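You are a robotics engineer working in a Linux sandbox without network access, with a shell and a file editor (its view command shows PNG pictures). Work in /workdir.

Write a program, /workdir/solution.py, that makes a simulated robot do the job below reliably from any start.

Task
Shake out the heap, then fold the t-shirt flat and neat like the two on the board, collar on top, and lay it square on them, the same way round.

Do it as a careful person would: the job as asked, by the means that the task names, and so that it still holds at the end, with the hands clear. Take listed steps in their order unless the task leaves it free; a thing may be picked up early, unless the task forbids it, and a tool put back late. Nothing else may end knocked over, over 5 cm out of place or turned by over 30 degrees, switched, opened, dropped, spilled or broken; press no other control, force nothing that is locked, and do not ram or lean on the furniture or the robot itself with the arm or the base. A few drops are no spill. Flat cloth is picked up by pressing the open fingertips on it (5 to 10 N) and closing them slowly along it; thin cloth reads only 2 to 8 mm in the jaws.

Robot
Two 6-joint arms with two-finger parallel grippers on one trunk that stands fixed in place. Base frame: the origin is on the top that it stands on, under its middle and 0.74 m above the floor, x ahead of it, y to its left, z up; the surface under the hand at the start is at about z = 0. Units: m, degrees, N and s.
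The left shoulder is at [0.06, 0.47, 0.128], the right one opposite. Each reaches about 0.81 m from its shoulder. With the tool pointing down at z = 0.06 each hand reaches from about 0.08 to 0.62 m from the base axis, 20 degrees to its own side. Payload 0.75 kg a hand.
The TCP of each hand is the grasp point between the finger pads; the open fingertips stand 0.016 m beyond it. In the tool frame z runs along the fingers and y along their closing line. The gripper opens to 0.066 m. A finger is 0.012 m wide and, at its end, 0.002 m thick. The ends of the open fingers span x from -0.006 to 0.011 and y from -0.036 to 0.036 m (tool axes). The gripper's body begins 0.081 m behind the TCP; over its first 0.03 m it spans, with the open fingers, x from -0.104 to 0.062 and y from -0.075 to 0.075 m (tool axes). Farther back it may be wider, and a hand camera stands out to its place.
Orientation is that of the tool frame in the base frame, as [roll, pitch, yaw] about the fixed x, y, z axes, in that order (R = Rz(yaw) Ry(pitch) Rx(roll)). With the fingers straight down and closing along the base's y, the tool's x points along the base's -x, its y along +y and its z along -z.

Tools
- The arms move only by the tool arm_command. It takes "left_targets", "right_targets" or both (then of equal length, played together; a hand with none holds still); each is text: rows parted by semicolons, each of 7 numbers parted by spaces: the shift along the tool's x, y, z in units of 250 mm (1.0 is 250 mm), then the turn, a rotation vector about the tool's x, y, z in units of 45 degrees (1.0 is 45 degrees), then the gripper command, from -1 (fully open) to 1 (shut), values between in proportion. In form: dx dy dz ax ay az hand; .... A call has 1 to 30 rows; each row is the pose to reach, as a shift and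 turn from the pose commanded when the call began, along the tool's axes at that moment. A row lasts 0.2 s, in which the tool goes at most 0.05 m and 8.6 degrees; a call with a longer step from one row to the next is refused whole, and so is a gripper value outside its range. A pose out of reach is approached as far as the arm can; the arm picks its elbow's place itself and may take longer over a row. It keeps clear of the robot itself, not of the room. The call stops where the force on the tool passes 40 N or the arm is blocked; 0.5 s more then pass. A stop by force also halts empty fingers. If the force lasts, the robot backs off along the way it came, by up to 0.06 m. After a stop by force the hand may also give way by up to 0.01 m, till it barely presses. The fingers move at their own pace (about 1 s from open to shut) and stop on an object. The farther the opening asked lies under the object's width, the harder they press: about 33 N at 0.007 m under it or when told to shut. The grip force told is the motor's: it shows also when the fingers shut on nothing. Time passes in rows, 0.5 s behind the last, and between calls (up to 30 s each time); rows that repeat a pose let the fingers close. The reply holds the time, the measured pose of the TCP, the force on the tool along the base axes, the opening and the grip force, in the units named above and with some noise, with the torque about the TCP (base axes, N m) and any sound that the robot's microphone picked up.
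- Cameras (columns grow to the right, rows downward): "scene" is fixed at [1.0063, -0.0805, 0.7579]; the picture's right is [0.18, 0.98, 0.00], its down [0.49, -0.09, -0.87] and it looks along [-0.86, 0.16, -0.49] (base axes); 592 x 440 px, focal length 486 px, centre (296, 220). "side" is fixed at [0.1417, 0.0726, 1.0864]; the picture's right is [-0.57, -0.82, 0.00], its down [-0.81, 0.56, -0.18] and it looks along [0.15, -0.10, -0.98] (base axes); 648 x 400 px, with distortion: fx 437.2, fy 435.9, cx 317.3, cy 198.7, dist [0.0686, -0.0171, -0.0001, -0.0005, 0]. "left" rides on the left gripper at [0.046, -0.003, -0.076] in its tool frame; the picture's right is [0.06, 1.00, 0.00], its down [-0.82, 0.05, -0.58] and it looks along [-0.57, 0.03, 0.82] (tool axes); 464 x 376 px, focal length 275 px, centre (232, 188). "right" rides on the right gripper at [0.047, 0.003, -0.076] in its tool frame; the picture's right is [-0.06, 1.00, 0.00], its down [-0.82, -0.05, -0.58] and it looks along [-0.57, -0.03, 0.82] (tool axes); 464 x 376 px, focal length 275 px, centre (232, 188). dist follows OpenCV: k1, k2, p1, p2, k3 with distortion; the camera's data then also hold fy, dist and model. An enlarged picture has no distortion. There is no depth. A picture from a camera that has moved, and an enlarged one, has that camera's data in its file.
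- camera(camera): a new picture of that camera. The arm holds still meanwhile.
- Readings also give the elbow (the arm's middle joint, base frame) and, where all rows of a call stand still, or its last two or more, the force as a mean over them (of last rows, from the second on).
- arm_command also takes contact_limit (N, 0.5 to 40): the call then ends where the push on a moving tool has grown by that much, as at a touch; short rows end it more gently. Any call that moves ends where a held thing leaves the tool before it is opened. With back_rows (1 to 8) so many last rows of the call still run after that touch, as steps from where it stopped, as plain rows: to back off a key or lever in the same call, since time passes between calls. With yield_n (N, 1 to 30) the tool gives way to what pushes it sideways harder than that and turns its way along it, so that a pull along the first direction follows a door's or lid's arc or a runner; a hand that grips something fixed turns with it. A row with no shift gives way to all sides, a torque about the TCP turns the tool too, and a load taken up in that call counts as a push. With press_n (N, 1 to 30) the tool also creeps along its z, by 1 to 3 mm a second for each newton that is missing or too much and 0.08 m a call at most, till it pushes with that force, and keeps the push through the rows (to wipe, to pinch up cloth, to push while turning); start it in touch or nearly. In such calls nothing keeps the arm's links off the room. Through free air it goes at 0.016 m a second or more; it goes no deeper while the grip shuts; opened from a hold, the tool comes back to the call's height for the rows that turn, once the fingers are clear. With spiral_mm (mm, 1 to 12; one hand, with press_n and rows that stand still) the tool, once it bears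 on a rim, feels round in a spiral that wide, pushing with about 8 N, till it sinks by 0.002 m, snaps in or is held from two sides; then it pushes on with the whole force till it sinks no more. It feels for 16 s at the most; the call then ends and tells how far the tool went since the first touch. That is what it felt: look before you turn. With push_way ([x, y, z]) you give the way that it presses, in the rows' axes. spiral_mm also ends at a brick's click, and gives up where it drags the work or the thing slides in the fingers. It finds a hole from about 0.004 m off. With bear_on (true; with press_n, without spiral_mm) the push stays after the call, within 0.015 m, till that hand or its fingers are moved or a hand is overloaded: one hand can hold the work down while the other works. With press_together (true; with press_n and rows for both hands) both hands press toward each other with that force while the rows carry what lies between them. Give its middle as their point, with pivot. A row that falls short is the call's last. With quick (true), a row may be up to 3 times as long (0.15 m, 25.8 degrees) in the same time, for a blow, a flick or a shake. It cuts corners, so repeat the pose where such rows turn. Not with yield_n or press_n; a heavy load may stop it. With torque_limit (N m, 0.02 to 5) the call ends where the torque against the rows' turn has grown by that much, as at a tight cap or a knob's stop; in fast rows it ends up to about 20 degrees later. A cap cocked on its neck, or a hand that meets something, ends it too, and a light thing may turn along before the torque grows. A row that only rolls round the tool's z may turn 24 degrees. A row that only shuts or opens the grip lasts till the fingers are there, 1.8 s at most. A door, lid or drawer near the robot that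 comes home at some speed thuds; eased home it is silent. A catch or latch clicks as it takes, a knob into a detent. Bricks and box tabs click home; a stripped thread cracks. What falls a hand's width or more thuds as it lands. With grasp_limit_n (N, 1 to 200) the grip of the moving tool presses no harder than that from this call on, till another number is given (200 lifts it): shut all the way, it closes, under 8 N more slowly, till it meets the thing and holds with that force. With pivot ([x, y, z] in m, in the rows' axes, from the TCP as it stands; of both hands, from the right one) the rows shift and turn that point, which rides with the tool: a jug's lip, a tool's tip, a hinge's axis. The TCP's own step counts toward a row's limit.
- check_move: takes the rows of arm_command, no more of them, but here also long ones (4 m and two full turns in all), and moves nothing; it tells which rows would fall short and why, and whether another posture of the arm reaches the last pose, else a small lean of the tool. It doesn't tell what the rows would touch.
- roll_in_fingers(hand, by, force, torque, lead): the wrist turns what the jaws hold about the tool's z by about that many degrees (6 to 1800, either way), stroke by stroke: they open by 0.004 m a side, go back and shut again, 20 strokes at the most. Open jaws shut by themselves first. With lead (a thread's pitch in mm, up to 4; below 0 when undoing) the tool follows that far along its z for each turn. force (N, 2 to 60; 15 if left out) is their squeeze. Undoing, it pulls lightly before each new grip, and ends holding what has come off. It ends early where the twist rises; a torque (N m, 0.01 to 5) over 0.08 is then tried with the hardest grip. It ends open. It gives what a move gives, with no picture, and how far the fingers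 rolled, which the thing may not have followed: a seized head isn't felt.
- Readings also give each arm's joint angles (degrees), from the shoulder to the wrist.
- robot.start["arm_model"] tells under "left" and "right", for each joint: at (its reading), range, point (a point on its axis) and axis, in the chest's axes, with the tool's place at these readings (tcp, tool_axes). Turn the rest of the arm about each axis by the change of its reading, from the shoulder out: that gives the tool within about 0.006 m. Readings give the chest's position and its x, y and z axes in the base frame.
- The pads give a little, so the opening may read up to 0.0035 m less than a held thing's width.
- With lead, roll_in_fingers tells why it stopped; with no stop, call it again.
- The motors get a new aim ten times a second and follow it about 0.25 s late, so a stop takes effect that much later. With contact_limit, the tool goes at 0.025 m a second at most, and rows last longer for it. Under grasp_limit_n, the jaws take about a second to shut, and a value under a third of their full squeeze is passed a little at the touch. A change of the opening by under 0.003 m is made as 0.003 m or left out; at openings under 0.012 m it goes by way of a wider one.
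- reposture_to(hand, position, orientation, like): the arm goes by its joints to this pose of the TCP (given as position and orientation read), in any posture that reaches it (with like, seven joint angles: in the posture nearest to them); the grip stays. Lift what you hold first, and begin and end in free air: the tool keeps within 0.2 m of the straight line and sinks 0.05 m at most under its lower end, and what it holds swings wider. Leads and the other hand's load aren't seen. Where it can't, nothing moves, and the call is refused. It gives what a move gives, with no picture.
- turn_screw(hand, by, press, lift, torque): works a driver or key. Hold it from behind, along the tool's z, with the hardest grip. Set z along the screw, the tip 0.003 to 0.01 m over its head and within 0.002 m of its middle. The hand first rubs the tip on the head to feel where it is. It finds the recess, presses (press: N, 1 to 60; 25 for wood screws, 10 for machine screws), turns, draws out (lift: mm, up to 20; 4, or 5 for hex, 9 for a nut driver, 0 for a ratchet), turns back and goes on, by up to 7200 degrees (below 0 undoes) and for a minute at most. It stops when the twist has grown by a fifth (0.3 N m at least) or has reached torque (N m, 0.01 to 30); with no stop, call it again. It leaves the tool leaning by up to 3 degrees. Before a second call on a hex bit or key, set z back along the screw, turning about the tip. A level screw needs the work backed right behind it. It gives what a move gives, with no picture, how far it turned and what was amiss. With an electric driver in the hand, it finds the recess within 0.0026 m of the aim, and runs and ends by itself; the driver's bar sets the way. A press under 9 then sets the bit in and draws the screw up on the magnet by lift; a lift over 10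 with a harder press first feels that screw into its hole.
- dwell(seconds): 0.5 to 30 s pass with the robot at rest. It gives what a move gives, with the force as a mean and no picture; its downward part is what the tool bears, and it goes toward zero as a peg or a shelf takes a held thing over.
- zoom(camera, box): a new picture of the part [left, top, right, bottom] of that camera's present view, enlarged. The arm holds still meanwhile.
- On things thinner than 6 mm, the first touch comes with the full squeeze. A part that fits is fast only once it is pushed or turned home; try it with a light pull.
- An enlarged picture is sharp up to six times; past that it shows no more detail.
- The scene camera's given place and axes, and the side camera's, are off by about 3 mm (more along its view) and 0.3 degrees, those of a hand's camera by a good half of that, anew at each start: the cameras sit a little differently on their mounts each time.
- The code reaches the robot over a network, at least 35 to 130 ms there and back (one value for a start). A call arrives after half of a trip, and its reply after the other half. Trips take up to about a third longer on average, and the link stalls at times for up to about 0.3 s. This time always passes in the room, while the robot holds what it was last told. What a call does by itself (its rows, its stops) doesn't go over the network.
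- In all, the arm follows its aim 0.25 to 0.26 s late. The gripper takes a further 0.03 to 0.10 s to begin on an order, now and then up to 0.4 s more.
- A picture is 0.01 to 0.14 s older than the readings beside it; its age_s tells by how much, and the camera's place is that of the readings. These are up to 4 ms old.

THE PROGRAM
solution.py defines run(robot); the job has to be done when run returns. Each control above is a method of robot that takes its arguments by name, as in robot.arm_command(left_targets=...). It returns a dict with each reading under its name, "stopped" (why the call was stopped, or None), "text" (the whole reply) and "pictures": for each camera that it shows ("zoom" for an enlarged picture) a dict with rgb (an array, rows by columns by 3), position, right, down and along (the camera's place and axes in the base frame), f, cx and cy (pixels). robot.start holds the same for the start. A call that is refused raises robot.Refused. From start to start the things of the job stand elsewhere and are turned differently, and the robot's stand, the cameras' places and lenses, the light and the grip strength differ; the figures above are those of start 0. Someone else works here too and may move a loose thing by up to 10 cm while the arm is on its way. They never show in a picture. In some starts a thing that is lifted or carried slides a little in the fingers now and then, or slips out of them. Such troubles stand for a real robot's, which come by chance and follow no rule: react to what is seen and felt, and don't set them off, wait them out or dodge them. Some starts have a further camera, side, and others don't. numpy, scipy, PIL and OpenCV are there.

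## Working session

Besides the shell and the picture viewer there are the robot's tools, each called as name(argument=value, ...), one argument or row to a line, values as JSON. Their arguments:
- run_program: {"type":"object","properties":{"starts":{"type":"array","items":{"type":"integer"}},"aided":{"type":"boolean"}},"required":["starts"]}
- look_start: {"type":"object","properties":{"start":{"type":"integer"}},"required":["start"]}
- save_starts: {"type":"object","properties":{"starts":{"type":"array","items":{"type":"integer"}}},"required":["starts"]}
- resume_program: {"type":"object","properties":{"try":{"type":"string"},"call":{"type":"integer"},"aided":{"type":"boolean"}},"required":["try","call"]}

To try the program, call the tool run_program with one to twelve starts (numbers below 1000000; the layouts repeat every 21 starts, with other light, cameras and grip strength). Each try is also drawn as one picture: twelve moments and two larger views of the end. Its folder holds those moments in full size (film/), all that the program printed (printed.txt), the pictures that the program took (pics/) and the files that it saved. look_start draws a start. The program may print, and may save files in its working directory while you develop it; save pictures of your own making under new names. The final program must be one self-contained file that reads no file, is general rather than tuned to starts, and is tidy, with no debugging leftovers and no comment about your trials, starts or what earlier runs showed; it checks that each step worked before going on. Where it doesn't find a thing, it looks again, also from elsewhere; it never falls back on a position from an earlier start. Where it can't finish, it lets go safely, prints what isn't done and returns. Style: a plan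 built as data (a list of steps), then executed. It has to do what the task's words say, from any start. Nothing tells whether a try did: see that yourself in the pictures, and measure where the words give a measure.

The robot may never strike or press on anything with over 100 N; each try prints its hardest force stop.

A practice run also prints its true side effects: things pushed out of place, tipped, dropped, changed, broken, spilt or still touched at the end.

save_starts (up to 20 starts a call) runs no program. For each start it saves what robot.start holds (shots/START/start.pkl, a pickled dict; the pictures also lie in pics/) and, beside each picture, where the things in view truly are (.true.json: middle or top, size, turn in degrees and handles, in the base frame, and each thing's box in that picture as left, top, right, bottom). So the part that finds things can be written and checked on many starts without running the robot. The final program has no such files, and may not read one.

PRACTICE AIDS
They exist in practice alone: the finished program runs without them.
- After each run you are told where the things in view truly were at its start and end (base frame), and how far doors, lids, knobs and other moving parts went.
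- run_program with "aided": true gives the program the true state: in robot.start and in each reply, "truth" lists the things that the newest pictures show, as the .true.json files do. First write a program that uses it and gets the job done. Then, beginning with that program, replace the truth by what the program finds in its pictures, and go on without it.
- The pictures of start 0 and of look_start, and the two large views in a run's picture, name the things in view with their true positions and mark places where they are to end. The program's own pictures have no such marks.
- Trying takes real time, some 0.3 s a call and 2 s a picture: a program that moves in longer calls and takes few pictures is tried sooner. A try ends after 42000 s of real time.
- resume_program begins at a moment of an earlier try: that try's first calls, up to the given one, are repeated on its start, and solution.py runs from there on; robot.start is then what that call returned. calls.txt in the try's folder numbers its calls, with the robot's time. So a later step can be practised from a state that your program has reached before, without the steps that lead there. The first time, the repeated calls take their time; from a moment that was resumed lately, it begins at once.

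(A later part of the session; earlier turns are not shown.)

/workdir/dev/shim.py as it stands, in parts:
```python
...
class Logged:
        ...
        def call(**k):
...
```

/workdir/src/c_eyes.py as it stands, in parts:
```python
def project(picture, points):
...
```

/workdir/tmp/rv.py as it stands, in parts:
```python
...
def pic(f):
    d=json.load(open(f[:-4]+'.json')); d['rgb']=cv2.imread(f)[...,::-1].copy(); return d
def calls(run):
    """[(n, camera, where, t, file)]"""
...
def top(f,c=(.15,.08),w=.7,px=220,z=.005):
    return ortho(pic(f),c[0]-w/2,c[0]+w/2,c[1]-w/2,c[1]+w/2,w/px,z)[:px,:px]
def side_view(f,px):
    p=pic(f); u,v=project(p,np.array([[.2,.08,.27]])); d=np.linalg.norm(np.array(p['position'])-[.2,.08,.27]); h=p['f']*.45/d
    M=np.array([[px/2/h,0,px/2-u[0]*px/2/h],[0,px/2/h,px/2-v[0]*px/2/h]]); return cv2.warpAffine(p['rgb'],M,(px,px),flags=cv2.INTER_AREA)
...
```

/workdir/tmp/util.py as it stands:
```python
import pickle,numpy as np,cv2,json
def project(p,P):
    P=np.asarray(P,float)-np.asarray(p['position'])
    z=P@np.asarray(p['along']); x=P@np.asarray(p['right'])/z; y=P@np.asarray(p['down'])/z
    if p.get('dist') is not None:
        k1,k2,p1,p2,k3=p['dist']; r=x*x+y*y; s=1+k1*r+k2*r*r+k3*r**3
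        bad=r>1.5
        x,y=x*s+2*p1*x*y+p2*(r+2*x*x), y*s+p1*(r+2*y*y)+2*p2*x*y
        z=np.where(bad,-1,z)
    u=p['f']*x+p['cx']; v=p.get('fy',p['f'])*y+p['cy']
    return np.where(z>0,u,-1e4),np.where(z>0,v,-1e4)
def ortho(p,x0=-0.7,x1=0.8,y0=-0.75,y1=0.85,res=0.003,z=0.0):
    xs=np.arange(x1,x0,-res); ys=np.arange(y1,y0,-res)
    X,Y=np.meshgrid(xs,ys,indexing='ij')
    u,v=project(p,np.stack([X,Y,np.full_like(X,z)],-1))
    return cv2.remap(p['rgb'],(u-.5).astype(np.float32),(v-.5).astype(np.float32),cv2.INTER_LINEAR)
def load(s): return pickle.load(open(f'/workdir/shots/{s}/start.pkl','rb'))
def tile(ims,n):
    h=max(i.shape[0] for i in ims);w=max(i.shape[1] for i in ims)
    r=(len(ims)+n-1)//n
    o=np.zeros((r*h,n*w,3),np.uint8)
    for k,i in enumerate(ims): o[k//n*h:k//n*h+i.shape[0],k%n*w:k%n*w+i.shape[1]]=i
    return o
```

View /workdir/tmp/o.png

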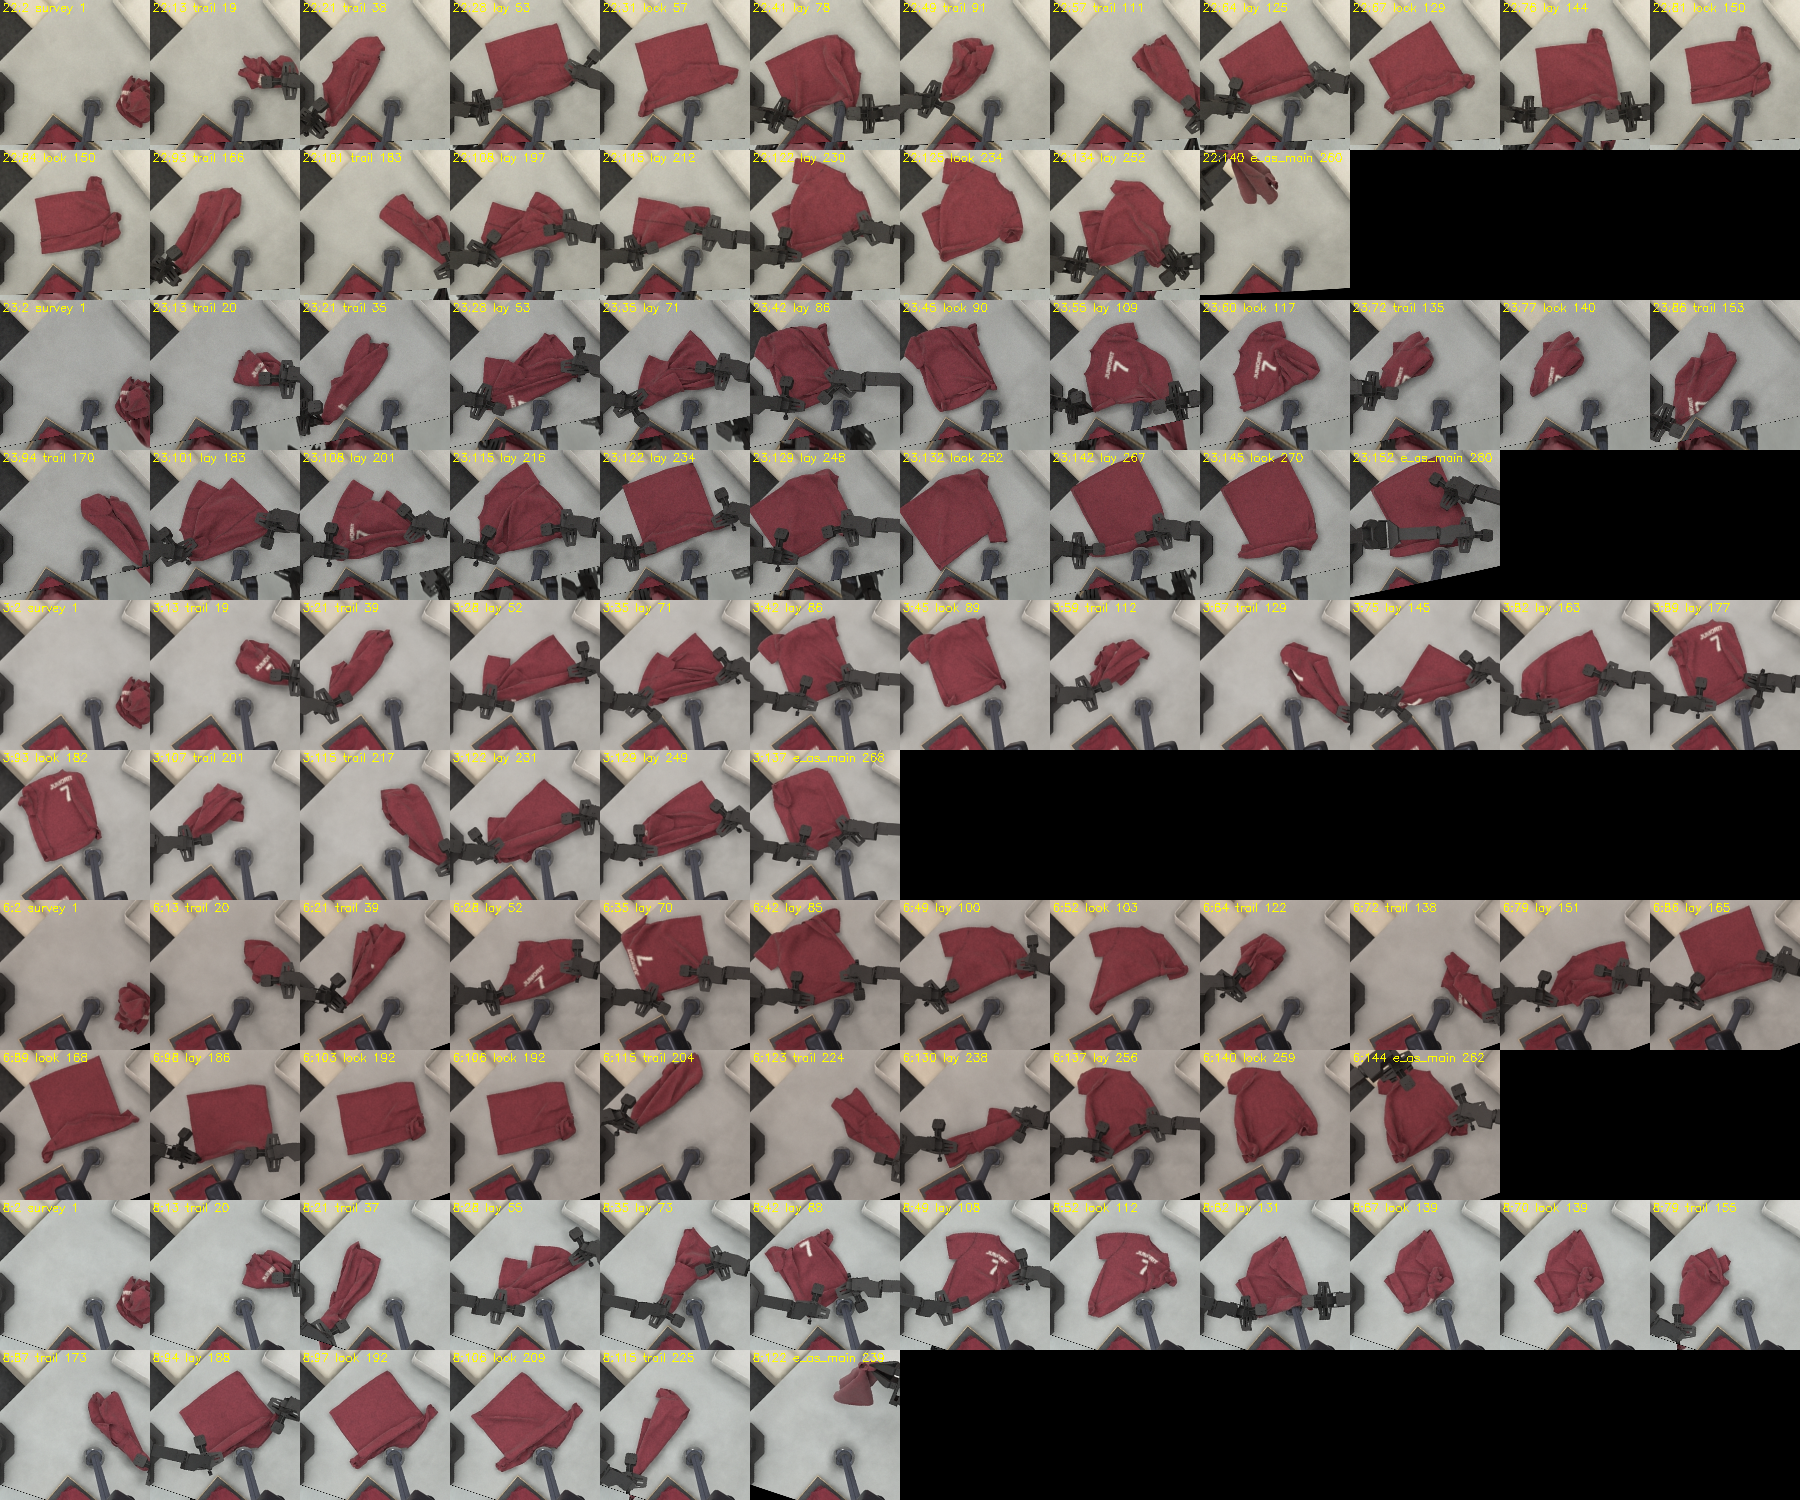

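```bash
cd /workdir/runs; for r in 008_*; do echo "## $r"; grep -h -B7 "TROUBLE a move" $r/log.txt | grep -E "^\[|TEXT|TROUBLE|aim=" | cut -c1-330; done | head -90
```

```text
## 008_start0
     l aim=[-0.039, 0.153, 0.006] [0.0, 0.0, -46.0] got=[-0.033, 0.155, 0.001] [-0.0, -0.0, -46.0]
     r aim=[0.056, 0.002, 0.006] [11.0, -35.0, -72.0] got=[0.059, 0.006, 0.006] [12.0, -35.0, -71.0]
[128 t=240.5 w=7526 cpu=0.12] arm_command fold_first_side/lay/hoist left_targets=21 right_targets=21 quick=True
     TEXT right hand out of reach, approached as far as the arm can: row 11 (row 11: the arm can't take that pose from this posture; short by 0.003 m and 3.0 degrees) | left joints allow a turn about the tool's z of: [220.0, -130.0] | right joints allow a turn about the tool's z of: [350.0, -30.0]
  TROUBLE a move fell short fold_first_side:1017/lay:966/w:1163/hoist:738/move:320/w:1163/send:347
## 008_start1
[34 t=58.7 w=2202 cpu=0.00] camera lay/<lambda>/snap camera=scene
[35 t=63.5 w=2431 cpu=0.15] arm_command draw_out/lay/carry left_targets=30 right_targets=30 quick=True
     TEXT left hand out of reach, approached as far as the arm can: row 20 (row 20: joint 6 at its end (1 is at the shoulder); short by 0.005 m and 10.0 degrees) | left joints allow a turn about the tool's z of: [0.0, -350.0] | right joints allow a turn about the tool's z of: [160.0, -180.0]
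  TROUBLE a move fell short spread:988/draw_out:979/lay:968/w:1163/carry:725/move:320/w:1163/send:347
     l aim=[-0.017, 0.246, 0.006] [16.0, -8.0, -24.0] got=[-0.011, 0.245, 0.007] [17.0, -7.0, -23.0]
     r aim=[0.021, 0.081, 0.006] [-6.0, -17.0, 71.0] got=[0.022, 0.083, 0.006] [-4.0, -18.0, 71.0]
[86 t=168.4 w=5800 cpu=0.12] arm_command fold_first_side/lay/hoist left_targets=16 right_targets=16 quick=True
     TEXT right hand out of reach, approached as far as the arm can: row 15 (row 15: the arm can't take that pose from this posture; short by 0.049 m and 0.0 degrees) | left joints allow a turn about the tool's z of: [130.0, -210.0] | right joints allow a turn about the tool's z of: [260.0, -250.0]
  TROUBLE a move fell short fold_first_side:1017/lay:966/w:1163/hoist:738/move:320/w:1163/send:347
[124 t=236.2 w=8254 cpu=0.00] camera fold_first_side/<lambda>/snap camera=scene
[125 t=237.5 w=8370 cpu=0.01] arm_command fold_first_side/look/park left_targets=9 right_targets=9 quick=True STOP=stopped in row 1 (left hand): the force on the tool passed its limit at 49 N (the readings are from after the stop); the commanded pose is now the measured one
     TEXT left joints allow a turn about the tool's z of: [120.0, -220.0] | right joints allow a turn about the tool's z of: [210.0, -140.0] | stops so far: 1, the hardest at 49 N | stopped in row 1 (left hand): the force on the tool passed its limit at 49 N (the readings are from after the stop); the commanded pose is now the m
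  TROUBLE a move was stopped: stopped in row 1 (left hand): the force on the tool passed its limit at 49 N (the readings are from after the stop); the commanded pose is now the measured one fold_first_side:1010/look:867/park:753/move:320/w:1163/send:347
## 008_start2
     l aim=[0.19, 0.33, 0.006] [-14.0, -12.0, 40.0] got=[0.183, 0.332, 0.003] [-15.0, -11.0, 40.0]
     r aim=[0.039, 0.248, 0.006] [36.0, -0.0, -0.0] got=[0.073, 0.261, -0.002] [37.0, -0.0, -1.0]
[46 t=93.0 w=3474 cpu=0.06] arm_command fold_first_side/lay/hoist left_targets=13 right_targets=13 quick=True
     TEXT left joints allow a turn about the tool's z of: [210.0, -140.0] | right joints allow a turn about the tool's z of: [260.0, -80.0]
  TROUBLE a move fell short fold_first_side:1017/lay:966/w:1163/hoist:738/move:320/w:1163/send:347
## 008_start21
[121 t=211.0 w=6806 cpu=0.03] camera has_moved/look/sight camera=scene
[122 t=212.8 w=6844 cpu=0.07] arm_command _run_code/fold_second_side/pinch left_targets=6 right_targets=6 press_n=7 STOP=stopped in row 6 (left hand): the force on the tool passed its limit at 40 N (the readings are from after the stop); the commanded pose is now the measured one
     TEXT left joints allow a turn about the tool's z of: [180.0, -160.0] | right joints allow a turn about the tool's z of: [220.0, -130.0] | stops so far: 1, the hardest at 40 N | stopped in row 6 (left hand): the force on the tool passed its limit at 40 N (the readings are from after the stop); the commanded pose is now the m
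  TROUBLE a move was stopped: stopped in row 6 (left hand): the force on the tool passed its limit at 40 N (the readings are from after the stop); the commanded pose is now the measured one fold_second_side:1030/pinch:700/move:320/w:1163/send:347
## 008_start22
[43 t=80.6 w=2767 cpu=0.22] arm_command _run_code/fold_first_side/carry left_targets=26 right_targets=26 quick=True
     TEXT right hand out of reach, approached as far as the arm can: row 5 (row 5: joint 6 at its end (1 is at the shoulder); short by 0.007 m and 7.0 degrees) | left joints allow a turn about the tool's z of: [170.0, -180.0] | right joints allow a turn about the tool's z of: [0.0, -350.0]
  TROUBLE a move fell short fold_first_side:1020/w:1163/carry:725/move:320/w:1163/send:347
## 008_start23
     l aim=[0.155, 0.254, 0.006] [0.0, 0.0, -26.0] got=[0.154, 0.255, 0.001] [-0.0, -0.0, -26.0]
     r aim=[0.324, 0.188, 0.006] [42.0, -19.0, -20.0] got=[0.325, 0.204, 0.002] [43.0, -19.0, -20.0]
[66 t=127.3 w=4069 cpu=0.07] arm_command fold_first_side/lay/hoist left_targets=13 right_targets=13 quick=True
     TEXT left joints allow a turn about the tool's z of: [120.0, -220.0] | right joints allow a turn about the tool's z of: [140.0, -210.0]
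  TROUBLE a move fell short fold_first_side:1017/lay:966/w:1163/hoist:738/move:320/w:1163/send:347
[72 t=134.7 w=4303 cpu=0.00] camera trail/look/sight camera=side
[73 t=134.7 w=4308 cpu=0.03] camera trail/look/sight camera=scene
[74 t=137.2 w=4413 cpu=0.20] arm_command shake_out/regrip/pinch right_targets=7 quick=True
     TEXT right joints allow a turn about the tool's z of: [140.0, -200.0]
  TROUBLE a move fell short shake_out:934/regrip:947/pinch:695/move:320/w:1163/send:347
## 008_start28
## 008_start3
## 008_start4
## 008_start6
     l aim=[0.326, -0.094, 0.006] [17.0, 21.0, 50.0] got=[0.322, -0.098, -0.001] [17.0, 22.0, 50.0]
     r aim=[0.176, -0.191, 0.006] [0.0, 0.0, 49.0] got=[0.18, -0.196, 0.006] [-0.0, -0.0, 49.0]
[58 t=113.6 w=3625 cpu=0.08] arm_command fold_first_side/lay/hoist left_targets=13 right_targets=13 quick=True
     TEXT left joints allow a turn about the tool's z of: [180.0, -170.0] | right joints allow a turn about the tool's z of: [190.0, -150.0]
  TROUBLE a move fell short fold_first_side:1017/lay:966/w:1163/hoist:738/move:320/w:1163/send:347
## 008_start7
## 008_start8
     l aim=[0.202, 0.278, 0.006] [0.0, 0.0, 91.0] got=[0.21, 0.277, 0.002] [1.0, -0.0, 91.0]
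     r aim=[-0.048, 0.175, 0.006] [20.0, -18.0, 140.0] got=[-0.036, 0.182, 0.002] [21.0, -18.0, 141.0]
[103 t=203.4 w=6941 cpu=0.07] arm_command fold_first_side/lay/hoist left_targets=14 right_targets=14 quick=True
     TEXT right hand out of reach, approached as far as the arm can: row 2 (row 2: the arm would meet the robot's body; short by 0.01 m and 2.0 degrees) | left joints allow a turn about the tool's z of: [80.0, -260.0] | right joints allow a turn about the tool's z of: [30.0, -290.0] | the right forearm leant on something, up to 
  TROUBLE a move fell short fold_first_side:1017/lay:966/w:1163/hoist:738/move:320/w:1163/send:347
```

```bash
cd /workdir/tmp; cat > z.py <<'E'
"""z.py run:call[,call] ... [w=.. px=.. c=(..) n=..] zoomed top views (side) or raw crops (scene)"""
from rv import *
kw=dict(w=.55,px=380,c=(.17,.06),n=5); ims=[]
items=[a for a in sys.argv[1:] if '=' not in a]
for a in sys.argv[1:]:
    if '=' in a: k,v=a.split('='); kw[k]=eval(v)
for a in items:
    r,ns=a.split(':'); r=r.replace('/','_start'); C={c[0]:c for c in calls(r)}
    for n in map(int,ns.split(',')):
        _,cam,where,t,f=C[n]
        if cam=='side': im=top(f,kw['c'],kw['w'],kw['px'])
        elif cam=='scene':
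            p=pic(f); P=np.array([*kw['c'],kw.get('z',.05)]); u,v=project(p,P[None]); h=p['f']*kw['w']/2/np.linalg.norm(np.array(p['position'])-P); px=kw['px']
            im=cv2.warpAffine(p['rgb'],np.array([[px/2/h,0,px/2-u[0]*px/2/h],[0,px/2/h,px/2-v[0]*px/2/h]]),(px,px),flags=cv2.INTER_CUBIC)
        else: im=cv2.resize(pic(f)['rgb'],(kw['px'],int(kw['px']*.81)))
        im=(255*(im/255.)**kw.get('g',.75)).astype('u1').copy(); cv2.putText(im,f"{r.split('start')[1]}:{n} {t:.0f}",(2,14),0,.5,(255,255,0),1); ims.append(im)
cv2.imwrite('/workdir/tmp/o.png',tile(ims,kw['n'])[...,::-1])
E
python z.py 008/7:59,64,75,76,86 008/4:75,80,91,92,102 008/28:129,134,145,146 008/21:115
```

```text
(no output)
```

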